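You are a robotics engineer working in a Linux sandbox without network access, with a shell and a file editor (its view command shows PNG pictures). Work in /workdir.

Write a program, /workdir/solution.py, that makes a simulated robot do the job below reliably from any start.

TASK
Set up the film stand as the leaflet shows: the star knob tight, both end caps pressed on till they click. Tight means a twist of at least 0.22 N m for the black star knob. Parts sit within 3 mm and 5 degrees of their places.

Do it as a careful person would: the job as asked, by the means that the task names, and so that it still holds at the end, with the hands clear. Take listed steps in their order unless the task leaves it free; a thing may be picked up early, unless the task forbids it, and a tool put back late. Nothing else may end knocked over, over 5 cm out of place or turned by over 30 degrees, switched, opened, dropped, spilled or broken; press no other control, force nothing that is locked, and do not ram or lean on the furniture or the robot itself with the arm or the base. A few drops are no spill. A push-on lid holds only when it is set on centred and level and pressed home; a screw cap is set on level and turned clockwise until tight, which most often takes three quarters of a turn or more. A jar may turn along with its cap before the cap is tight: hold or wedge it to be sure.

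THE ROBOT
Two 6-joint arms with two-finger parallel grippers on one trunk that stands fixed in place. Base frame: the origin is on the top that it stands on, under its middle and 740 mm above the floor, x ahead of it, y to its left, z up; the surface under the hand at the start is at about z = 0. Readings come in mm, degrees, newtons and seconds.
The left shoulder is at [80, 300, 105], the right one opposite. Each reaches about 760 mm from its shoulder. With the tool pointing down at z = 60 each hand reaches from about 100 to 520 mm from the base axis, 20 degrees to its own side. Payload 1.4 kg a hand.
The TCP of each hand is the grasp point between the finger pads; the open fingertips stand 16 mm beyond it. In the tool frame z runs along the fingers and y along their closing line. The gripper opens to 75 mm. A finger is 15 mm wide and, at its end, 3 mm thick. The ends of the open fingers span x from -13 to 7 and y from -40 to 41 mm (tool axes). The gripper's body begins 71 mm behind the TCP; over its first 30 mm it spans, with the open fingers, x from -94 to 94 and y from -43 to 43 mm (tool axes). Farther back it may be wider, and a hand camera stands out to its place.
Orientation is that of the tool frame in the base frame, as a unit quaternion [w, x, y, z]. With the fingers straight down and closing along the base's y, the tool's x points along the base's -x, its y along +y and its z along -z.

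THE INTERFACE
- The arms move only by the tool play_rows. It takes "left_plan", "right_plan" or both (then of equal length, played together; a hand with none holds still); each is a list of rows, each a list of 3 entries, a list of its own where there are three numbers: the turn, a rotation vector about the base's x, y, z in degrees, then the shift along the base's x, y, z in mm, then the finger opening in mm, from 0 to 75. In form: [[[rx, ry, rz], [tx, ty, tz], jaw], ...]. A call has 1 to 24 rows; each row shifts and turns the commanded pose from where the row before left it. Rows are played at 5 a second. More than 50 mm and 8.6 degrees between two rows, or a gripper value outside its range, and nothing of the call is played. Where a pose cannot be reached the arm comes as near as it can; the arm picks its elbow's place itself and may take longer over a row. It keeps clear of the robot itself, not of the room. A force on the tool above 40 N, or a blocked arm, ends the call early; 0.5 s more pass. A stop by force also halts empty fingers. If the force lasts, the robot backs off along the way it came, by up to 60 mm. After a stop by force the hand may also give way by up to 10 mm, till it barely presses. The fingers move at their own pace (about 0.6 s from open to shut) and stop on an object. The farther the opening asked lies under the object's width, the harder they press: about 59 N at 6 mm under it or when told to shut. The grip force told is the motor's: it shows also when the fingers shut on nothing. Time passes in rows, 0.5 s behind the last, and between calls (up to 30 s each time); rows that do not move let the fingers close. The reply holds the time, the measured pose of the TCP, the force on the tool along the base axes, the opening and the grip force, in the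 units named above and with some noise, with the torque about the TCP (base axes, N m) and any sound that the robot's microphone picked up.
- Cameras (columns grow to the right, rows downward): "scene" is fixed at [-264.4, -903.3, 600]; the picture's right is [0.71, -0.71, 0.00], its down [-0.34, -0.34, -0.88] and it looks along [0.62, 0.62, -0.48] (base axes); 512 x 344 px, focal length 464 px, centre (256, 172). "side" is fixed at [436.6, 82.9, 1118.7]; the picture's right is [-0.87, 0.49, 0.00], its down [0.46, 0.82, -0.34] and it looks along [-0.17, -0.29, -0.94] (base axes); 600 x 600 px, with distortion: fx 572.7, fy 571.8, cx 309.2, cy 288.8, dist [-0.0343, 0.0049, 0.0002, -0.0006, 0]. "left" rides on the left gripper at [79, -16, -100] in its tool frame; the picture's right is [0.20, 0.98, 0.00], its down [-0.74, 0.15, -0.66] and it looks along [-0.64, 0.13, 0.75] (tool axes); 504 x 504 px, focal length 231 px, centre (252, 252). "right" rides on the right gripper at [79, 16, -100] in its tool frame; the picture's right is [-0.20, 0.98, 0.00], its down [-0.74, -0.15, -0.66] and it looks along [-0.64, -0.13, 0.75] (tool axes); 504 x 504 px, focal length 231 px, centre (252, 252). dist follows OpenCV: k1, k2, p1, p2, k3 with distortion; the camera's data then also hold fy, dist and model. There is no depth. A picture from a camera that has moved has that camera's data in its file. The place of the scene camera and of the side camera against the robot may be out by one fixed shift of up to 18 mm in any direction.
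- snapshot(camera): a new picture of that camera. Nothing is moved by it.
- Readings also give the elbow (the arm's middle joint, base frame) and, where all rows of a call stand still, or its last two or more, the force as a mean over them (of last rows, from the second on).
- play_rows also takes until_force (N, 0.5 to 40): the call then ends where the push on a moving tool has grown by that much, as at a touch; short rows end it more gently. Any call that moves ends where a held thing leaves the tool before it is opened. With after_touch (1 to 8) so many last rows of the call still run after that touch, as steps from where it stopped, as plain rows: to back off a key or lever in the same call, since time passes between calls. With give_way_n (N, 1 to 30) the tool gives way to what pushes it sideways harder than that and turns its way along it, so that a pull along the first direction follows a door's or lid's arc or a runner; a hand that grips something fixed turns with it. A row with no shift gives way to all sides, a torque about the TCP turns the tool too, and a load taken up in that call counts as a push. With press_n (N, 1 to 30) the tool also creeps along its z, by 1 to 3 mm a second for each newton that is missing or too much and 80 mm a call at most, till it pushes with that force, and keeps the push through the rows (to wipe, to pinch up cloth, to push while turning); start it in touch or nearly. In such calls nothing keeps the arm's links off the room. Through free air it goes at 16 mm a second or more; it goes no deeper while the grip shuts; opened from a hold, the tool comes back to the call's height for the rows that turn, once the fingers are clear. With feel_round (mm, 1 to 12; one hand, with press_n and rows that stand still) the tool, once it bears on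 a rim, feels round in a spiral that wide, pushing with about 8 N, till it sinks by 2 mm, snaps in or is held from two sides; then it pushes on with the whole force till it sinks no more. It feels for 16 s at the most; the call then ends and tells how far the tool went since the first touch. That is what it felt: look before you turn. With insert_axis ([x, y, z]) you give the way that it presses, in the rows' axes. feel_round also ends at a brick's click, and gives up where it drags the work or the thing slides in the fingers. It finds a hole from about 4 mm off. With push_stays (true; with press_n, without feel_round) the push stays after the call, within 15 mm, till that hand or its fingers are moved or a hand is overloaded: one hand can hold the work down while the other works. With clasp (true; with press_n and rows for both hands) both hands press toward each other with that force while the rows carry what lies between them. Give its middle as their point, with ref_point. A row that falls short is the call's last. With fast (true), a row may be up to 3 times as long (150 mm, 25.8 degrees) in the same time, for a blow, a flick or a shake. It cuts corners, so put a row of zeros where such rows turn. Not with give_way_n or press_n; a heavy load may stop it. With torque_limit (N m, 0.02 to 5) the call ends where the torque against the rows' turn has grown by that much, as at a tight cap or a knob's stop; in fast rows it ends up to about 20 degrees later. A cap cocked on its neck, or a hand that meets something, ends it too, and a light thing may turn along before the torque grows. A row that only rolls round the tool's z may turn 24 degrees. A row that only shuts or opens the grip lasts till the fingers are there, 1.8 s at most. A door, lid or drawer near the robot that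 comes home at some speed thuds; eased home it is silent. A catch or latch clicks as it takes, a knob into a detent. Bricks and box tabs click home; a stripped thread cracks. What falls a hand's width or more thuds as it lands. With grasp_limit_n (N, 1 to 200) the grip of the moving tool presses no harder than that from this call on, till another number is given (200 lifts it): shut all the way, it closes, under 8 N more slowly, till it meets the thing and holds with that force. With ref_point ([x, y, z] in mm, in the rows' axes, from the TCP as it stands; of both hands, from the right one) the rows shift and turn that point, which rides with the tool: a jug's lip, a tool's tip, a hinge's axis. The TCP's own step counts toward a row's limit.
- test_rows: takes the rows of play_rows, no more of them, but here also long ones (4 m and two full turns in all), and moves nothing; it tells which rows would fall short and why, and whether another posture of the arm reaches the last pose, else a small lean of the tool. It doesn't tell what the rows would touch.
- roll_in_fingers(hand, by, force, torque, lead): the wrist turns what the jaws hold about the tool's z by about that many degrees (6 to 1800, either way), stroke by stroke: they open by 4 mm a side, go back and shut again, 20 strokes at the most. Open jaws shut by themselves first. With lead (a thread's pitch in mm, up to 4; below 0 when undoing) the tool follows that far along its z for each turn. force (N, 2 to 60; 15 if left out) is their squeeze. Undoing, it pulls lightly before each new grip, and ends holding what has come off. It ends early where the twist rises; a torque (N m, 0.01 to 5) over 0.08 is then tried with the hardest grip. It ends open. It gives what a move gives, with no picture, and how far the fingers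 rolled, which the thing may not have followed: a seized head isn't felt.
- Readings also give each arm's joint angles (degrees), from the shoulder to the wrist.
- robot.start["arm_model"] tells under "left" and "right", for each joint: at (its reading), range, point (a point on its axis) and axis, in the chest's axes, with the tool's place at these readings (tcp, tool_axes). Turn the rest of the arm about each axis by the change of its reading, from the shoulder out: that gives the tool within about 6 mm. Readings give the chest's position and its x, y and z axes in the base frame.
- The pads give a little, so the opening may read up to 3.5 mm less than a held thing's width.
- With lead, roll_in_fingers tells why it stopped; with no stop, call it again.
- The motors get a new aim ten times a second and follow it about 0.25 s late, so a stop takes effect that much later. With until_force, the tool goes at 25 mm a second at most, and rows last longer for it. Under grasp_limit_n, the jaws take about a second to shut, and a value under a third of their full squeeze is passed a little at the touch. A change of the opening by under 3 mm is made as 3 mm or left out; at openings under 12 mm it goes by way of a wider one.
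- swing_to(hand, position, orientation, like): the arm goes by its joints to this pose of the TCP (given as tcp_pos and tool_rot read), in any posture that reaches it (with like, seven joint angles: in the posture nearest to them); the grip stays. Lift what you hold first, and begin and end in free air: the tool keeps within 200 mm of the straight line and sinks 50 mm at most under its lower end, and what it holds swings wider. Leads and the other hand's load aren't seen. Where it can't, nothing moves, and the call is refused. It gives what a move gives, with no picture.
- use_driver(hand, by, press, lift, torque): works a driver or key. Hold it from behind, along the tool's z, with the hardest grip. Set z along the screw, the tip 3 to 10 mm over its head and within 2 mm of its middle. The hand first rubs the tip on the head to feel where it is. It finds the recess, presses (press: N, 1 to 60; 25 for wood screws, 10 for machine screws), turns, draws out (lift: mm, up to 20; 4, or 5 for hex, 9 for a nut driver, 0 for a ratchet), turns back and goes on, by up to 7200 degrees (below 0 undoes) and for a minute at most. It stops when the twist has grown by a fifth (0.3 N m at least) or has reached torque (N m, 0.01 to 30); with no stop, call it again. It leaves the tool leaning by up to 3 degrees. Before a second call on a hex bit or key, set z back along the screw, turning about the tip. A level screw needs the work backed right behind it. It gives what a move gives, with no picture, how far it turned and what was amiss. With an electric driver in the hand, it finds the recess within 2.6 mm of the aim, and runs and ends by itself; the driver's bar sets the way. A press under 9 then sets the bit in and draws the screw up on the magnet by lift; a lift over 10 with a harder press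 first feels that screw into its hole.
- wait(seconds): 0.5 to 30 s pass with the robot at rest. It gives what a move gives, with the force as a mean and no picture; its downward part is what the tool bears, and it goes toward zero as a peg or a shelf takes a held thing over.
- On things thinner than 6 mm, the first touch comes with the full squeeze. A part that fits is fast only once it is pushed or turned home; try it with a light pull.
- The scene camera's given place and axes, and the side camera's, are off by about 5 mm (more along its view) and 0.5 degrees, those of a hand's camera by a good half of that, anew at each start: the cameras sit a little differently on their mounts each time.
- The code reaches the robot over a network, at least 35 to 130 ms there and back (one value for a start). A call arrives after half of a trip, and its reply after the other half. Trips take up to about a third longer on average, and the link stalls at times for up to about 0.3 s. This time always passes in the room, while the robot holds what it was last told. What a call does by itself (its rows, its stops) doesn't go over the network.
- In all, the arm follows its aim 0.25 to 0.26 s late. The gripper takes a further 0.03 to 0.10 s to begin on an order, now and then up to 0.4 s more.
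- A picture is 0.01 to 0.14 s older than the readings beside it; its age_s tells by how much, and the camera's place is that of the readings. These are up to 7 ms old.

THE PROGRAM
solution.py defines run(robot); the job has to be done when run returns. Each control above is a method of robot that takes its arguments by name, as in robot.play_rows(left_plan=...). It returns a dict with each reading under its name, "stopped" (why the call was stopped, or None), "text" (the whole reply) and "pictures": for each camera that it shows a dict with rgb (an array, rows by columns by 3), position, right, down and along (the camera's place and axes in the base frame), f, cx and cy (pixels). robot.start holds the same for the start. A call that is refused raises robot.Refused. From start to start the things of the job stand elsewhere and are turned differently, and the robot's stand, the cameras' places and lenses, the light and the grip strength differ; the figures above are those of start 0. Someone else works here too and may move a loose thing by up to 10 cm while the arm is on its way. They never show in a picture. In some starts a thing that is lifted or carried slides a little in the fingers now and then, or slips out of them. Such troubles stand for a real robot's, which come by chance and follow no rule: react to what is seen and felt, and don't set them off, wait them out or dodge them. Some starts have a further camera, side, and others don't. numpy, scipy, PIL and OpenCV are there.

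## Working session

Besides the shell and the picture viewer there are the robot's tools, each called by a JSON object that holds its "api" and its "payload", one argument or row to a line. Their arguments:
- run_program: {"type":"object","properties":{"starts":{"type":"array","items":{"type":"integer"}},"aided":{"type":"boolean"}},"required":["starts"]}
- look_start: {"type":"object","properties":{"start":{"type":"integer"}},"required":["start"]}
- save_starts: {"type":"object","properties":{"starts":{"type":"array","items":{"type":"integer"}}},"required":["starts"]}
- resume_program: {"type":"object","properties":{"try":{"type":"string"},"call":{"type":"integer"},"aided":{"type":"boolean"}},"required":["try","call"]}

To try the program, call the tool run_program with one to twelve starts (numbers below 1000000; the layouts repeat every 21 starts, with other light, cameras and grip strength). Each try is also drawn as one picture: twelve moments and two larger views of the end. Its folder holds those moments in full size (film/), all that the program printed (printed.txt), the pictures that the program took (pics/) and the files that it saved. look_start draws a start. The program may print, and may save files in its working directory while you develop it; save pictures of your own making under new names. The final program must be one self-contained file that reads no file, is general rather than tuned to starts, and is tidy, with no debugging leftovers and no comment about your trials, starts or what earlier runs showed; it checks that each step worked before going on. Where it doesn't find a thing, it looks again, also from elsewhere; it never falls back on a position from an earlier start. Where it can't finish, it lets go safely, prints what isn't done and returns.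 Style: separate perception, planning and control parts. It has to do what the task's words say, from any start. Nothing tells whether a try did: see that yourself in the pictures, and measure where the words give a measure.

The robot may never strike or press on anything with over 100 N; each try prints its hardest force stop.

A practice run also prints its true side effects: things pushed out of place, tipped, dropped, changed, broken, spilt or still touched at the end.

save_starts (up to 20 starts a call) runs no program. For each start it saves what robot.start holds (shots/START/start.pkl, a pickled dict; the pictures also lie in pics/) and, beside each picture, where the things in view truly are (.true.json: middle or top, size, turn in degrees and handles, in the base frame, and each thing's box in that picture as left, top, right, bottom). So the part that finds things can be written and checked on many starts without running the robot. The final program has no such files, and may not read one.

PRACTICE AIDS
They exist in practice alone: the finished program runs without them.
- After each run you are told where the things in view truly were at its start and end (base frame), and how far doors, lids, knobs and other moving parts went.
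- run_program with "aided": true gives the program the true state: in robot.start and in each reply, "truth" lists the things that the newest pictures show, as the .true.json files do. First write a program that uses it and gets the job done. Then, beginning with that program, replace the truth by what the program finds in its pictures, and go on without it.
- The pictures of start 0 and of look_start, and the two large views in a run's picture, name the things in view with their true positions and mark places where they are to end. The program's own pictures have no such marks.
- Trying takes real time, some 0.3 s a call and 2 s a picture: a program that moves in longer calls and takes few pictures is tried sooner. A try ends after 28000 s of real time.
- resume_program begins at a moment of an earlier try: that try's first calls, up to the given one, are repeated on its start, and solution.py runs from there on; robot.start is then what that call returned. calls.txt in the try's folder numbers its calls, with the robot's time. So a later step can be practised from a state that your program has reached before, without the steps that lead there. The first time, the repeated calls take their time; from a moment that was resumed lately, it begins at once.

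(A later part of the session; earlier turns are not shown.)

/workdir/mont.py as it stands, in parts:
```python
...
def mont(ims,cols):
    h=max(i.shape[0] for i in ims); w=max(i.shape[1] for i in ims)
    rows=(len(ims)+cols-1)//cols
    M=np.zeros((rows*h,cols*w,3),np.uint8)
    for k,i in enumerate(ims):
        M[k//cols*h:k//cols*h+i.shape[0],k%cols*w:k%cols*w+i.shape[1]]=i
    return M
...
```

View /workdir/view/a.png

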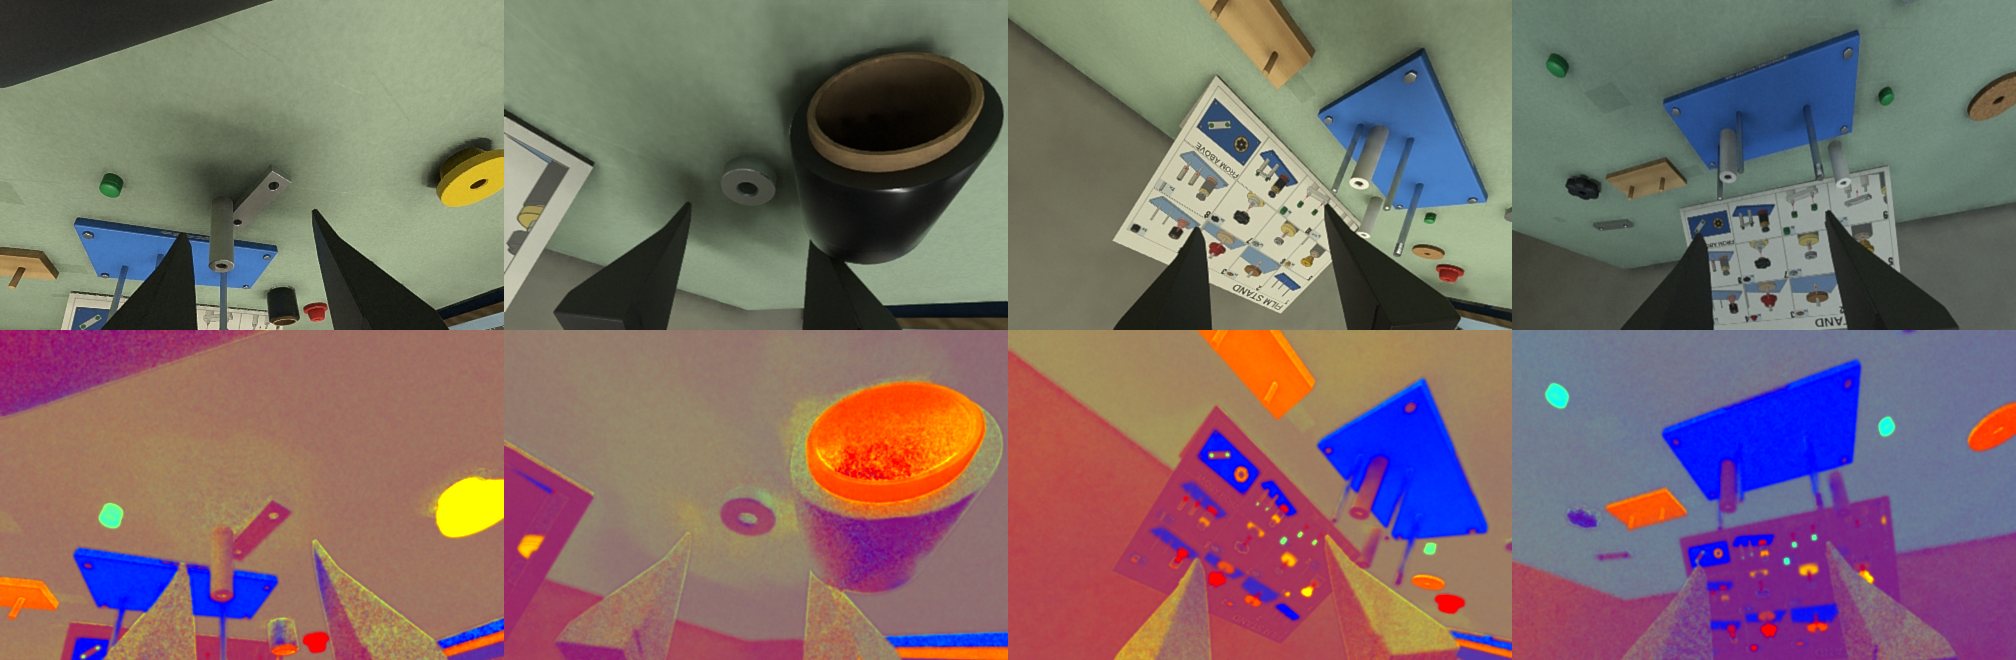

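```bash
cd /workdir; ls; cat src/s1_geometry.py
```

```text
__pycache__
cal1.pkl
cal1.py
cal2.py
cal3.py
crop.py
fing.py
kin.py
mont.py
ov.py
pics
platepos.py
rect.py
runs
shots
solution.py
src
start0
view
xlib.py
"""Sets up the film stand as its leaflet shows.

Units are millimetres, degrees, newtons and seconds; a pose is a 4 x 4 matrix.
The file has six parts: geometry, models, perception, planning, control and the task.
"""
import itertools
from dataclasses import dataclass, field

import cv2
import numpy as np
from scipy import ndimage
from scipy.spatial import ConvexHull
from scipy.spatial.transform import Rotation


# ======================================================================================
# Geometry and the arms' kinematics
# ======================================================================================

UP = np.array([0.0, 0.0, 1.0])


def vec(*values):
    return np.array(values, float)


def norm(v):
    return np.linalg.norm(v, axis=-1)


def wrap(angle, period=360.0):
    return (angle + period / 2) % period - period / 2


def heading(v):
    return np.degrees(np.arctan2(v[1], v[0]))


def direction(yaw):
    return vec(np.cos(np.radians(yaw)), np.sin(np.radians(yaw)), 0)


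def angle_between(a, b):
    return np.degrees(np.arccos(np.clip(a @ b / (norm(a) * norm(b)), -1, 1)))


def shift(x, y=None, z=None):
    pose = np.eye(4)
    pose[:3, 3] = x if y is None else (x, y, z)
    return pose


def turn(axis, angle):
    """A rotation about the x (0), y (1) or z (2) axis; many at once for many angles."""
    a = np.radians(angle)
    pose = np.zeros(np.shape(a) + (4, 4))
    i, j = (axis + 1) % 3, (axis + 2) % 3
    pose[..., axis, axis] = pose[..., 3, 3] = 1
    pose[..., i, i] = pose[..., j, j] = np.cos(a)
    pose[..., j, i] = np.sin(a)
    pose[..., i, j] = -np.sin(a)
    return pose


def inverse(pose):
    out = np.eye(4)
    out[:3, :3] = pose[:3, :3].T
    out[:3, 3] = -pose[:3, 3] @ pose[:3, :3]
    return out


def apply(pose, points):
    return points @ np.swapaxes(pose[..., :3, :3], -1, -2) + (
        pose[:3, 3] if pose.ndim == 2 else pose[..., None, :3, 3])


def nudge(pose, step):
    """Shifts a pose by step[:3] and turns it about its origin by the vector step[3:]."""
    out = pose.copy()
    out[:3, :3] = cv2.Rodrigues(np.radians(np.asarray(step[3:], float)))[0] @ pose[:3, :3]
    out[:3, 3] += step[:3]
    return out


def difference(pose, start):
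    """The step that nudges start onto pose."""
    spin = Rotation.from_matrix(pose[:3, :3] @ start[:3, :3].T).as_rotvec(degrees=True)
    return np.r_[pose[:3, 3] - start[:3, 3], spin]


def raised(pose, height):
    return shift(0, 0, height) @ pose


def spread(*sigmas):
    return np.diag(np.square(vec(*sigmas)))


HANDS = {"left": 1, "right": -1}
UPPER_ARM, FOREARM, WRIST = 264.0, vec(245, 0, 60), 74.0
TCP_FROM_WRIST = vec(44, 0, 166.4)
POINTING_DOWN = np.diag([-1.0, 1.0, -1.0, 1.0])
JOINT_LIMITS = {
    "left": (vec(-173, -88, 2, -88, -88, -118), vec(148, 118, 175, 88, 88, 118)),
    "right": (vec(-148, -88, 2, -88, -88, -118), vec(173, 118, 175, 88, 88, 118)),
}
CAMERA_MOUNT = {
    "left": nudge(np.eye(4), (78.7, -16.4, -99.5, -34.35, -27.99, 74.68)),
    "right": nudge(np.eye(4), (78.7, 16.4, -99.5, -29.5, -36.27, 96.8)),
}


def arm_base(hand):
    return vec(60, 300 * HANDS[hand], 105)


def bearing(hand, point):
    return heading(point - arm_base(hand))


def tool_pose(point, yaw, tilt):
    """The tool at a point, its closing line level, its fingers leaning by tilt toward yaw."""
    return shift(point) @ turn(2, yaw) @ turn(1, -tilt) @ POINTING_DOWN


def link_poses(hand, joints):
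    """Poses of the upper arm, forearm, wrist and tool; the joints may be many sets."""
    q = np.moveaxis(np.asarray(joints, float), -1, 0)
    upper = shift(arm_base(hand)) @ turn(2, q[0]) @ shift(20, 0, 0) @ turn(1, q[1])
    fore = upper @ shift(0, 0, UPPER_ARM) @ turn(1, q[2] - 90)
    wrist = fore @ shift(FOREARM) @ turn(1, q[3] - 90) @ shift(0, 0, -WRIST)
    tool = wrist @ turn(0, q[4]) @ turn(2, q[5]) @ POINTING_DOWN @ shift(TCP_FROM_WRIST)
    return upper, fore, wrist, tool


def forward(hand, joints):
    return link_poses(hand, joints)[3]


def solve_joints(hand, poses, margin=0.0):
    """The joints for one pose or many; NaN where a joint would come within margin of its end."""
    rot = poses[..., :3, :3]
    wrist = poses[..., :3, 3] - rot @ TCP_FROM_WRIST - arm_base(hand)
    yaw = np.degrees(np.arctan2(wrist[..., 1], wrist[..., 0]))
    m = turn(2, -yaw)[..., :3, :3] @ rot @ POINTING_DOWN[:3, :3]
    pitch = np.arctan2(m[..., 0, 2], m[..., 2, 2])
    out = norm(wrist[..., :2]) - 20 + WRIST * np.sin(pitch)
    up = wrist[..., 2] + WRIST * np.cos(pitch)
    fore = norm(FOREARM)
    cosine = (out ** 2 + up ** 2 - UPPER_ARM ** 2 - fore ** 2) / (2 * UPPER_ARM * fore)
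    bend = np.arccos(np.where(np.abs(cosine) < np.cos(np.radians(5 * max(margin, 0))), cosine, np.nan))
    shoulder = np.arctan2(out, up) - np.arctan2(fore * np.sin(bend), UPPER_ARM + fore * np.cos(bend))
    elbow = bend + np.arctan2(FOREARM[2], FOREARM[0])
    joints = np.degrees(np.stack([
        np.radians(yaw), shoulder, elbow, pitch + np.pi - shoulder - elbow,
        np.arcsin(np.clip(-m[..., 1, 2], -1, 1)), np.arctan2(m[..., 1, 0], m[..., 1, 1])], -1))
    low, high = JOINT_LIMITS[hand]
    valid = np.all((joints > low + margin) & (joints < high - margin), -1)
    return np.where(valid[..., None], joints, np.nan)
```

```bash
cd /workdir; cat xlib.py; cat kin.py; cat cal3.py; cat fing.py; cat solution.py
```

```text
import numpy as np, pickle
from kin import *
CAMP={'left':np.array([78.7,-16.4,-99.5]),'right':np.array([78.7,16.4,-99.5])}
CAMR={'left':rv([-34.35,-27.99,74.68]),'right':rv([-29.5,-36.27,96.8])}
class X:
    def __init__(s,robot):
        s.r=robot; s.last=robot.start; s.log=[('start',robot.start,None)]
        s.cmd={h:[np.array(robot.start[h+'_tcp_pos'],float),q2R(robot.start[h+'_tool_rot'])] for h in SIDE}
        s.jaw={h:75. for h in SIDE}; s.verbose=True
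    def pos(s,h): return np.array(s.last[h+'_tcp_pos'],float)
    def rot(s,h): return q2R(s.last[h+'_tool_rot'])
    def q(s,h): return fromread(h,s.last[h+'_joint angles'])
    def rec(s,tag,r):
        s.log.append((tag,r,{h:[a.copy() for a in s.cmd[h]] for h in SIDE})); 
        if 'left_tcp_pos' in r: s.last=r
        return r
    def path(s,h,poses,rest=0,**kw):
        rows=[];p0,R0=s.cmd[h]
        for p,R in poses:
            rows.append([list(rvec(R@R0.T)),list(p-p0),s.jaw[h]]); p0,R0=p,R
        rows+=[[[0,0,0],[0,0,0],s.jaw[h]]]*rest
        s.cmd[h]=[p0,R0]
        for i in range(0,len(rows),24):
            r=s.rec('move',s.r.play_rows(**{h+'_plan':rows[i:i+24]},**kw))
            if r['stopped']: print('STOP',r['stopped']); break
        odd=[l for l in r['text'].split('\n') if not l.startswith(('time_s','left_','right_','chest')) and 'joints allow' not in l]
        if s.verbose or odd: print('move',h,p0.round(1),'err',(s.pos(h)-p0).round(1),rvec(s.rot(h)@R0.T).round(1),'F',r[h+'_ft_force'],'M',r[h+'_moment'],'w',r[h+'_gripper_width'],r[h+'_gripper_force'],'t',r['time_s'],odd)
        return r
    def move(s,h,p,R=None,jaw=None,step=30,rest=0,**kw):
        p0,R0=s.cmd[h]; R=R0 if R is None else R; p=np.array(p,float)
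        if jaw is not None: s.jaw[h]=jaw
        v=rvec(R@R0.T); n=int(max(1,np.ceil(np.linalg.norm(p-p0)/step),np.ceil(np.linalg.norm(v)/7)))
        return s.path(h,[(p0+(p-p0)*k/n,rv(v*k/n)@R0) for k in range(1,n+1)],rest,**kw)
    def jmove(s,h,q,rest=0,**kw):
        q0=ik(h,*s.cmd[h],margin=-5); n=1
        while True:
            P=[fk(h,q0+(q-q0)*k/n) for k in range(n+1)]
            if all(np.linalg.norm(a[0]-b[0])<40 and np.linalg.norm(rvec(a[1]@b[1].T))<8 for a,b in zip(P,P[1:])): break
            n+=1
        return s.path(h,P[1:],rest,**kw)
    def snap(s,c):
        return s.rec('snap_'+c,s.r.snapshot(camera=c))
    def save(s,n): pickle.dump(s.log,open(n,'wb'))
import numpy as np
from scipy.spatial.transform import Rotation as Rot
def q2R(q): return Rot.from_quat([q[1],q[2],q[3],q[0]]).as_matrix()
def rv(v): return Rot.from_rotvec(np.radians(v)).as_matrix()
def rvec(R): return np.degrees(Rot.from_matrix(R).as_rotvec())
def Rx(a):
    c,s=np.cos(np.radians(a)),np.sin(np.radians(a)); return np.array([[1,0,0],[0,c,-s],[0,s,c]])
def Ry(a):
    c,s=np.cos(np.radians(a)),np.sin(np.radians(a)); return np.array([[c,0,s],[0,1,0],[-s,0,c]])
def Rz(a):
    c,s=np.cos(np.radians(a)),np.sin(np.radians(a)); return np.array([[c,-s,0],[s,c,0],[0,0,1]])
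DOWN=np.diag([-1.,1,-1])
SIDE={'left':1,'right':-1}
L1=264.;L2=np.array([245.,0,60]);L3=74.;TIP=np.array([44.,0,166.4])
# q: yaw(+z), shoulder, elbow, pitch, wristyaw(+x at tool down), roll(+z at tool down)
def fromread(h,a):
    s=SIDE[h]; return np.array([-s*a[0],a[1],a[3],a[4],s*(a[5]-90),s*a[6]])
def lims(h):
    lo=np.array([-148,-88,2,-88,-88,-118.]);hi=np.array([173,118,175,88,88,118.])
    if h=='left': lo[0],hi[0]=-173,148
    return lo,hi
def fk(h,q,full=False):
    R1=Rz(q[0]); b=np.array([60.,300*SIDE[h],105]); sh=b+R1@[20,0,0]
    el=sh+R1@Ry(q[1])@[0,0,L1]; wr=el+R1@Ry(q[1]+q[2]-90)@L2
    R4=R1@Ry(q[1]+q[2]+q[3]-180); w=wr+R4@[0,0,-L3]
    R5=R4@Rx(q[4]); R=R5@Rz(q[5])@DOWN; p=w+R@TIP
    if full: return p,R,[b,sh,el,wr,w,w],[np.array([0,0,1.]),R1[:,1],R1[:,1],R1[:,1],R4[:,0],R5[:,2]]
    return p,R
def ik(h,p,R,margin=1.0):
    w=p-R@TIP-[60,300*SIDE[h],105]; q0=np.degrees(np.arctan2(w[1],w[0]))
    M=Rz(-q0)@R@DOWN
    q4=np.degrees(np.arcsin(np.clip(-M[1,2],-1,1))); pit=np.degrees(np.arctan2(M[0,2],M[2,2])); q5=np.degrees(np.arctan2(M[1,0],M[1,1]))
    v=Rz(-q0)@w+Ry(pit)@[0,0,L3]-[20,0,0]; d=np.hypot(v[0],v[2]); l2=np.linalg.norm(L2)
    c=(d*d-L1*L1-l2*l2)/(2*L1*l2)
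    if abs(c)>0.995: return None
    e=np.arccos(c); q1=np.degrees(np.arctan2(v[0],v[2])-np.arctan2(l2*np.sin(e),L1+l2*np.cos(e)))
    q2=np.degrees(e+np.arctan2(60,245)); q=np.array([q0,q1,q2,pit+180-q1-q2,q4,q5])
    lo,hi=lims(h)
    return q if np.all(q>lo+margin) and np.all(q<hi-margin) else None
def tool(yaw,tilt): return Rz(yaw)@Ry(-tilt)@DOWN
import pickle,numpy as np
from cal1 import *
D=pickle.load(open('cal1.pkl','rb'))
exec(open('cal2.py').read().split('for s,L in D')[0].split("'rb'))")[1])
for s,L in D.items():
    h='left' if s==13 else 'right'; c0=np.array([368,244 if s==13 else -254,0.])
    for a,b in zip(L,L[1:]): b['dir']=np.clip((b['q']-a['q'])/1.,-1,1)
    L=[I for I in L[1:] if I['N']>60]
    for I in L:
        p,R,P,A=fk(h,I['q'],True); I['J']=np.array([np.r_[np.radians(np.cross(a,I['p0']-o)),a] for a,o in zip(A,P)]).T; I['tau']=torque(h,I['q'])
        I['Rt']=R; I['sg']=(ik(h,*I['cmd'])-I['q'])
    def model(I,x):
        dq=x[6:12]+x[18:24]*I['tau']+x[24:30]*I['dir']+x[30:36]*np.tanh(I['tau']/np.array([1,.5,1,.1,.05,.02])); d=I['J']@dq; R=I['Rt']
        p=I['p0']+d[:3]+R@x[12:15]; C=rv(d[3:]+R@x[15:18])@I['C0']
        Rp=Rz(x[5]); return Rp.T@(p-c0-[x[3],x[4],0]),Rp.T@C
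    def res(x,w):
        dim=np.array([60,115,12.])+x[:3]; r=[]
        for I in L:
            p,C=model(I,x); r.append(((proj(I['U']*dim,p,C,230.7+x[36])-I['E'])*I['n']).sum(1))
        return np.r_[np.concatenate(r),x*w]
    base=np.r_[[.01]*6,[1]*6,[.3]*3,[3]*3]
    for name,w in [('dir',np.r_[base,[1e3]*6,[.1]*6,[1e3]*6,1e3]),('all',np.r_[base,[3]*6,[.1]*6,[1]*6,.1])]:
        r=least_squares(res,np.zeros(37),args=(w,),loss='soft_l1',f_scale=.5); x=r.x
        print(s,name,'rms',(np.median(np.abs(r.fun))*1.48).round(2),'dim',x[:3].round(1),'pl',x[3:6].round(1),'dq',x[6:12].round(2),'cam',x[12:18].round(1),'\n     sag',x[18:24].round(2),'dir',x[24:30].round(2),'bl',x[30:].round(2))
import pickle,cv2,numpy as np
exec(open('src/s1_geometry.py').read())
from scipy.optimize import least_squares
from scipy.ndimage import map_coordinates,gaussian_filter1d
from scipy.sparse import lil_matrix
from kin import q2R
def given(pic,r,h):
    C=np.array([pic['right'],pic['down'],pic['along']]).T; u,_,v=np.linalg.svd(C); T=np.eye(4); T[:3,:3]=u@v; T[:3,3]=pic['position']
    W=np.eye(4); W[:3,:3]=q2R(r[h+'_tool_rot']); W[:3,3]=r[h+'_tcp_pos']; return inverse(W)@T
obs=[];G=[]
for i in range(40):
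    s=pickle.load(open(f'shots/{i}/start.pkl','rb'))
    for h in HANDS: obs.append((len(G),h,s[h+'_gripper_width'],s['pictures'][h]['rgb'])); G.append(difference(given(s['pictures'][h],s,h),CAMERA_MOUNT[h]))
for s,h in ((13,'left'),(14,'right'),(20,'right'),(35,'right')):
    log=pickle.load(open(f'runs/005_start{s}/log.pkl','rb')); S=[(a[1],b[1]['pictures'][h]) for a,b in zip(log,log[1:]) if b[0].startswith('snap')]
    for r,p in S[-5:-1]: obs.append((2*s+(h=='right'),h,r[h+'_gripper_width'],p['rgb']))
V0=np.array([(-38,0,-24),(-7,0,13.5),(-3,0,16),(5.5,0,16),(5.5,1.7,16),(8,6,-4),(11,22,-48),(12,24,-60.)])
SEG=[(0,1,24,.15,.9),(1,2,2,.3,.7),(2,3,3,.25,.75),(3,4,1,.5,.5),(4,5,12,.15,.85),(5,6,20,.15,.9),(6,7,5,.3,.8)]
def pts(V,jaw):
    P=[];T=[]
    for sg in (1,-1):
        W=V*[1,sg,1]+[0,sg*jaw/2,0]
        for a,b,n,t0,t1 in SEG:
            t=np.linspace(t0,t1,n)[:,None]; P.append(W[a]+(W[b]-W[a])*t); T.append(np.tile((W[b]-W[a])*sg,(n,1)))
    return np.concatenate(P),np.concatenate(T)
def proj(P,M): u=apply(inverse(M),P); return u[:,:2]/u[:,2:]*230.7+251.5
V=V0.copy(); D=np.zeros((80,6))
for it,L in enumerate((12,8,4,2.5,1.5,1.5)):
    C=[]
    for k,h,jaw,rgb in obs:
        P,T=pts(V,jaw); M=nudge(CAMERA_MOUNT[h],D[k]); uv=proj(P,M); t=proj(P+T*.01,M)-uv; t/=norm(t)[:,None]; n=np.c_[t[:,1],-t[:,0]]
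        s=np.arange(-L-3,L+3.01,.25); S=uv[:,None]+n[:,None]*s[None,:,None]; Y=rgb.astype(np.float32).mean(2)
        pr=map_coordinates(Y,[S[...,1],S[...,0]],order=1); g=gaussian_filter1d(pr,3,axis=1,order=1)
        if it==0 and k==0: print(g.max(1).mean(),g.min(1).mean())
        g=-g; g[:,:12]=0; g[:,-12:]=0; g=np.abs(g) if False else g*SG if 'SG' in dir() else g
        if it==0 and k==0 and g.max(1).mean()<-g.min(1).mean(): SG=-1; g=-g
        i=np.arange(len(P)); j=g.argmax(1).clip(1,len(s)-2); a,b,c=g[i,j-1],g[i,j],g[i,j+1]; d=s[j]+.25*np.clip(.5*(a-c)/(a-2*b+c-1e-9),-1,1)
        C.append((uv+n*d[:,None],n,np.clip((b-1)/2,0,1)))
    def res(x):
        V=V0+x[:24].reshape(-1,3); D=x[24:].reshape(-1,6); r=[]
        for (k,h,jaw,rgb),(E,n,w) in zip(obs,C): r.append(((proj(pts(V,jaw)[0],nudge(CAMERA_MOUNT[h],D[k]))-E)*n).sum(1)*w)
        pw=np.ones((8,3))*.3; pw[:4,1]=30; pw[3,2]=1
        return np.r_[np.concatenate(r),x[:24]*pw.ravel(),(D*[.2,.2,.2,1,1,1]).ravel()]
    N=len(C[0][0]); Sp=lil_matrix((N*len(obs)+504,504),dtype=int)
    for o,(k,*_) in enumerate(obs): Sp[o*N:o*N+N,:24]=1; Sp[o*N:o*N+N,24+6*k:30+6*k]=1
    for j in range(504): Sp[N*len(obs)+j,j]=1
    r=least_squares(res,np.r_[(V-V0).ravel(),D.ravel()],jac_sparsity=Sp,loss='soft_l1',f_scale=max(.3,L/6),max_nfev=12,x_scale='jac')
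    V=V0+r.x[:24].reshape(-1,3); D=r.x[24:].reshape(-1,6); f=r.fun[:-504]; print(L,np.median(np.abs(f[f!=0]))*1.48)
print(V.round(2)); G=np.array(G)
for k in (0,1): print('mean',D[k::2].mean(0).round(2),'std',D[k::2].std(0).round(2),'given std',G[k::2].std(0).round(2),'corr',[round(np.corrcoef(D[k::2,j],G[k::2,j])[0,1],2) for j in range(6)])
print(np.median(f.reshape(len(obs),N),0).round(1)); print(D[[26,29,41,71]].round(1))
import sys; sys.path.insert(0,'/workdir')
from xlib import *
def run(robot):
    x=X(robot); x.verbose=False
    h='left'
    x.move(h,x.pos(h)+[0,0,40],Rz(68)@Ry(-15)@Rz(-68)@x.rot(h)); x.move(h,x.pos(h)+[0,0,50])
    x.jmove(h,ik(h,np.array([300,40,200.]),tool(-45,25)),rest=2)
    ql=ik(h,*x.cmd[h])
    x.jmove('right',np.array([0,-30,110,30,30,-20.]))
    for q in [[8,-39,127,14,52,-24.]]:
        x.jmove('right',np.array(q),rest=2)
        for ro in (-100,-55,-10,35,80):
            q=ql.copy(); q[5]=ro; x.jmove(h,q,rest=2); x.snap('right'); x.log[-1][1]['what']='grip'
        x.jaw[h]=20
        for ro in (80,-10,-100):
            q=ql.copy(); q[5]=ro; x.jmove(h,q,rest=4); x.snap('right'); x.log[-1][1]['what']='grip'
    x.save('log.pkl')
```

View /workdir/start0/pics/000_scene.png

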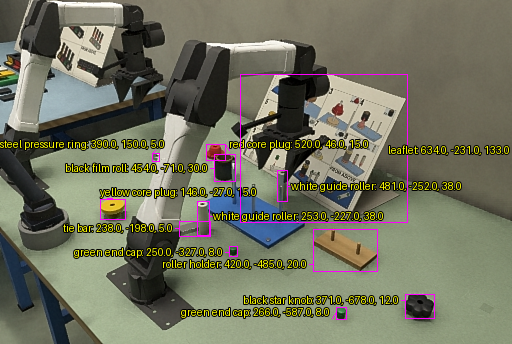

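View /workdir/start0/pics/000_side.png

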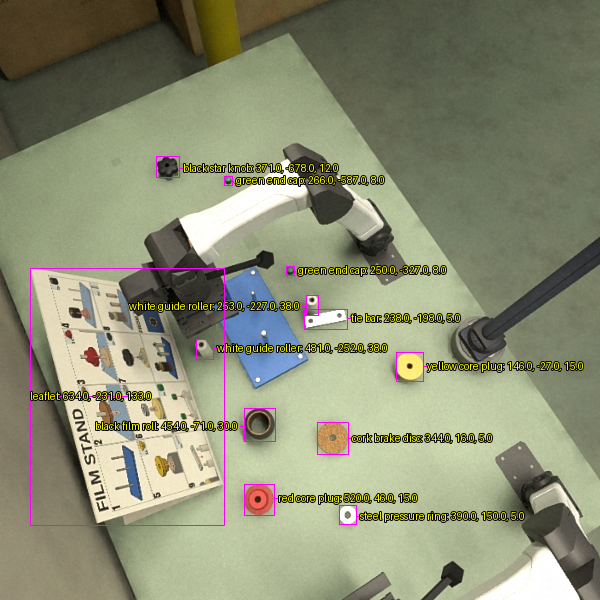

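```bash
cd /workdir; ls runs runs/004_start0/pics runs/005_start14/pics | head -120; cat mont.py crop.py cal1.py; python -c "
import json;print(json.dumps(json.load(open('shots/0/pics/000_side.true.json')))[:2500])"
```

```text
runs:
002_start1
004_start0
005_start13
005_start14
005_start20
005_start35
006_start0
006_start13
007_start13
008_start13

runs/004_start0/pics:
000_left.json
000_left.png
000_right.json
000_right.png
000_scene.json
000_scene.png
000_side.json
000_side.png
002_right.json
002_right.png
004_right.json
004_right.png
007_right.json
007_right.png
009_right.json
009_right.png
011_right.json
011_right.png
014_right.json
014_right.png
015_side.json
015_side.png
016_scene.json
016_scene.png
018_right.json
018_right.png
020_right.json
020_right.png
023_right.json
023_right.png

runs/005_start14/pics:
000_left.json
000_left.png
000_right.json
000_right.png
000_scene.json
000_scene.png
000_side.json
000_side.png
005_right.json
005_right.png
007_right.json
007_right.png
010_right.json
010_right.png
012_right.json
012_right.png
014_right.json
014_right.png
016_right.json
016_right.png
019_right.json
019_right.png
021_right.json
021_right.png
023_right.json
023_right.png
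025_right.json
025_right.png
028_right.json
028_right.png
030_right.json
030_right.png
032_right.json
032_right.png
035_right.json
035_right.png
037_right.json
037_right.png
039_right.json
039_right.png
041_right.json
041_right.png
044_right.json
044_right.png
046_right.json
046_right.png
048_right.json
048_right.png
051_right.json
051_right.png
053_right.json
053_right.png
055_right.json
055_right.png
057_right.json
057_right.png
060_right.json
060_right.png
062_right.json
062_right.png
064_right.json
064_right.png
066_right.json
066_right.png
069_right.json
069_right.png
071_right.json
071_right.png
073_right.json
073_right.png
076_right.json
076_right.png
078_right.json
078_right.png
080_right.json
import pickle,sys,numpy as np,cv2
def mont(ims,cols):
    h=max(i.shape[0] for i in ims); w=max(i.shape[1] for i in ims)
    rows=(len(ims)+cols-1)//cols
    M=np.zeros((rows*h,cols*w,3),np.uint8)
    for k,i in enumerate(ims):
        M[k//cols*h:k//cols*h+i.shape[0],k%cols*w:k%cols*w+i.shape[1]]=i
    return M
if __name__=='__main__':
  for g in range(0,21,6):
    ims=[]
    for i in range(g,min(g+6,24)):
        s=pickle.load(open(f'shots/{i}/start.pkl','rb'))
        im=s['pictures']['side']['rgb'][:,:,::-1].copy()
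        cv2.putText(im,str(i),(5,25),0,1,(0,0,255),2)
        ims.append(im)
    cv2.imwrite(f'view/side{g}.png',mont(ims,3))
import cv2,glob,sys,json,numpy as np
from mont import mont
def crops(files,c=(252,190),r=85,k=3,cols=4):
    return mont([cv2.resize(cv2.imread(f)[c[1]-r:c[1]+r,c[0]-r:c[0]+r],None,fx=k,fy=k,interpolation=cv2.INTER_CUBIC) for f in files],cols)
if __name__=='__main__':
    F=[f for d in sys.argv[1:] for f in sorted(glob.glob(d+'/pics/*.png')) if '/000_' not in f]; print(len(F))
    cv2.imwrite('view/a.png',crops(F,k=2.3,cols=5))
import pickle,numpy as np,cv2
from kin import *
from scipy.ndimage import map_coordinates,gaussian_filter1d
from scipy.optimize import least_squares
def cam(c):
    C=np.array([c['right'],c['down'],c['along']]).T; u,_,v=np.linalg.svd(C); return np.array(c['position'],float),u@v
def proj(P,p,C,f=230.7):
    u=(P-p)@C; return u[...,:2]/u[...,2:]*f+251.5
def boxsil(p,a,b,hh,n=40):
    P=[];T=[];W=[]
    for k,(nx,ny) in enumerate([(1,0),(-1,0),(0,1),(0,-1)]):
        t=np.linspace(-.95,.95,n if nx else n//2)
        low=(p[0]*nx+p[1]*ny)>(a if nx else b)
        P.append(np.c_[nx+t*abs(ny),ny+t*abs(nx),0*t+(0 if low else 1)]); T.append(np.tile([-ny,nx,0],(len(t),1)))
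    return np.concatenate(P),np.concatenate(T)
def feat(rgb):
    im=rgb.astype(np.float32)
    return im[...,2]-0.95*im[...,1], ((im[...,2]>1.55*im[...,0])&(im[...,2]>1.15*im[...,1])&(im[...,2]>35)).astype(np.float32)
def upd(p,C,x): return p+x[:3],rv(x[3:6])@C
def fit(rgb,p,C,dim):
    F,M=feat(rgb)
    for L in (45,30,20,10,5,3,2,2):
        U,T=boxsil(p,*dim); P=U*dim; uv=proj(P,p,C); t=proj(P+T*.1,p,C)-uv; t/=np.linalg.norm(t,axis=1)[:,None]; nn=np.c_[t[:,1],-t[:,0]]
        out=proj(P+np.c_[T[:,1],-T[:,0],0*T[:,0]]*.1,p,C)-uv; nn*=np.sign((nn*out).sum(1))[:,None]
        s=np.arange(-L-4,L+4.01,.25); S=uv[:,None]+nn[:,None]*s[None,:,None]
        pr=map_coordinates(M if L>4 else F,[S[...,1],S[...,0]],order=1,mode='nearest')
        g=-gaussian_filter1d(pr,12 if L>8 else 2.5,axis=1,order=1); g[:,:16]=0; g[:,-16:]=0
        k=(g*(1-.3*np.abs(s)/L)).argmax(1) if L>4 else g.argmax(1); k=k.clip(1,len(s)-2); i=np.arange(len(k)); a,b,c=g[i,k-1],g[i,k],g[i,k+1]
        d=s[k]+.25*np.clip(.5*(a-c)/(a-2*b+c-1e-9),-1,1); E=uv+nn*d[:,None]
        ok=(b>0.4*np.percentile(b,70))&(E.min(1)>3)&(E.max(1)<500)
        if L<=4:
            ins=E-nn*2.5;o=E+nn*2.5; cin=map_coordinates(M,[ins[:,1],ins[:,0]],order=1,mode='nearest'); co=np.stack([map_coordinates(rgb[...,j].astype(float),[o[:,1],o[:,0]],order=1,mode='nearest') for j in range(3)],1)
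            ok&=(cin>.5)&(co[:,1]>1.04*co[:,0])&(co[:,1]>co[:,2])
        def res(x): return np.r_[((proj(P[ok],*upd(p,C,x))-E[ok])*nn[ok]).sum(1),x[:3]*(.3 if L>8 else .001),x[3:]*(.3 if L>8 else .001)]
        r=least_squares(res,np.zeros(6),loss='cauchy',f_scale=max(.3,L/5)); p,C=upd(p,C,r.x)
    rr=r.fun[:-6]; return p,C,dict(U=U[ok],E=E[ok],n=nn[ok],rms=np.median(np.abs(rr))*1.48,N=int((np.abs(rr)<.6).sum()),cov=np.linalg.inv(r.jac.T@r.jac))
if __name__=='__main__':
  out={}
  for s in (13,14,20,35):
    h='left' if s==13 else 'right'; c0=np.array([368,244 if s==13 else -254,0.]); D=[]
    log=pickle.load(open(f'runs/005_start{s}/log.pkl','rb'))
    for (t0,r0,c),(t,r,_) in zip(log,log[1:]):
        if t.startswith('snap') and len(D)<45:
            pic=r['pictures'][h]; p0,C0=cam(pic); p,C,I=fit(pic['rgb'],p0-c0,C0,np.array([60,115,12.]))
            I.update(p0=p0,C0=C0,p=p,C=C,q=fromread(h,r0[h+'_joint angles']),tcp=np.array(r0[h+'_tcp_pos']),R=q2R(r0[h+'_tool_rot']),rgb=pic['rgb'],F=r0[h+'_ft_force'],cmd=c[h]); D.append(I)
            if s==14 and len(D)%2: print(I['q'].round(0),I['N'],round(I['rms'],2),(p+c0-p0).round(1),rvec(C@C0.T).round(1),np.sqrt(np.diag(I['cov']))[[0,3]].round(2))
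    out[s]=D
  pickle.dump(out,open('cal1.pkl','wb'))
{"time_s": 0.0, "things": [{"name": "cork brake disc", "centre": [344.0, 16.0, 5.0], "size": [60.0, 60.0, 10.0], "yaw": -126.0, "tilt": 0, "foot_top_z": [0.0, 10.0], "box": [317, 422, 348, 454]}, {"name": "red core plug", "centre": [520.0, 46.0, 15.0], "size": [54.0, 54.0, 30.0], "yaw": 92.0, "tilt": 0, "foot_top_z": [0.0, 30.0], "box": [244, 484, 274, 515]}, {"name": "black film roll", "centre": [454.0, -71.0, 30.0], "size": [56.0, 56.0, 60.0], "yaw": 80.0, "tilt": 0, "foot_top_z": [0.0, 60.0], "box": [244, 408, 275, 441]}, {"name": "yellow core plug", "centre": [146.0, -27.0, 15.0], "size": [54.0, 54.0, 30.0], "yaw": 171.0, "tilt": 0, "foot_top_z": [0.0, 30.0], "box": [396, 352, 423, 381]}, {"name": "steel pressure ring", "centre": [390.0, 150.0, 5.0], "size": [32.0, 32.0, 10.0], "yaw": -4.0, "tilt": 0, "foot_top_z": [0.0, 10.0], "box": [339, 505, 356, 524]}, {"name": "white guide roller", "centre": [481.0, -252.0, 38.0], "size": [22.0, 22.0, 75.0], "yaw": 125.0, "tilt": 0, "foot_top_z": [0.0, 75.0], "box": [196, 339, 213, 359]}, {"name": "white guide roller", "centre": [253.0, -227.0, 38.0], "size": [22.0, 22.0, 75.0], "yaw": -173.0, "tilt": 0, "foot_top_z": [0.0, 75.0], "box": [306, 295, 318, 315]}, {"name": "tie bar", "centre": [238.0, -198.0, 5.0], "size": [84.0, 24.0, 10.0], "yaw": 162.0, "tilt": 0, "foot_top_z": [0.0, 10.0], "box": [304, 309, 347, 329]}, {"name": "black star knob", "centre": [371.0, -678.0, 12.0], "size": [48.0, 42.0, 24.0], "yaw": -105.0, "tilt": 0, "foot_top_z": [0.0, 24.0], "box": [156, 156, 179, 177]}, {"name": "green end cap", "centre": [250.0, -327.0, 8.0], "size": [16.0, 16.0, 16.0], "yaw": -105.0, "tilt": 0, "foot_top_z": [0.0, 16.0], "box": [286, 266, 294, 275]}, {"name": "green end cap",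 "centre": [266.0, -587.0, 8.0], "size": [16.0, 16.0, 16.0], "yaw": 151.0, "tilt": 0, "foot_top_z": [0.0, 16.0], "box": [224, 176, 232, 185]}, {"name": "roller holder", "centre": [420.0, -485.0, 20.0], "size": [120.0, 60.0, 40.0], "yaw": -90.0, "tilt": 0, "foot_top_z": [0.0, 40.0]}, {"name": "leaflet", "centre": [634.0, -231.0, 133.0], "size": [420.0, 193.0, 265.0], "yaw": -97.0, "tilt": 0, "foot_top_z": [0.0, 265.0], "box": [30, 268, 224, 525]}]}
```

```bash
cd /workdir; python -c "
import cv2,glob
from mont import mont
F=[f for f in sorted(glob.glob('runs/004_start0/pics/*right.png'))][1:]
cv2.imwrite('view/a.png',mont([cv2.imread(f) for f in F[:6]],3))
F=[f for f in sorted(glob.glob('runs/005_start14/pics/*right.png'))][1:]
cv2.imwrite('view/b.png',mont([cv2.imread(f) for f in F[0:48:8]],3))
"
```

```text
(no output)
```

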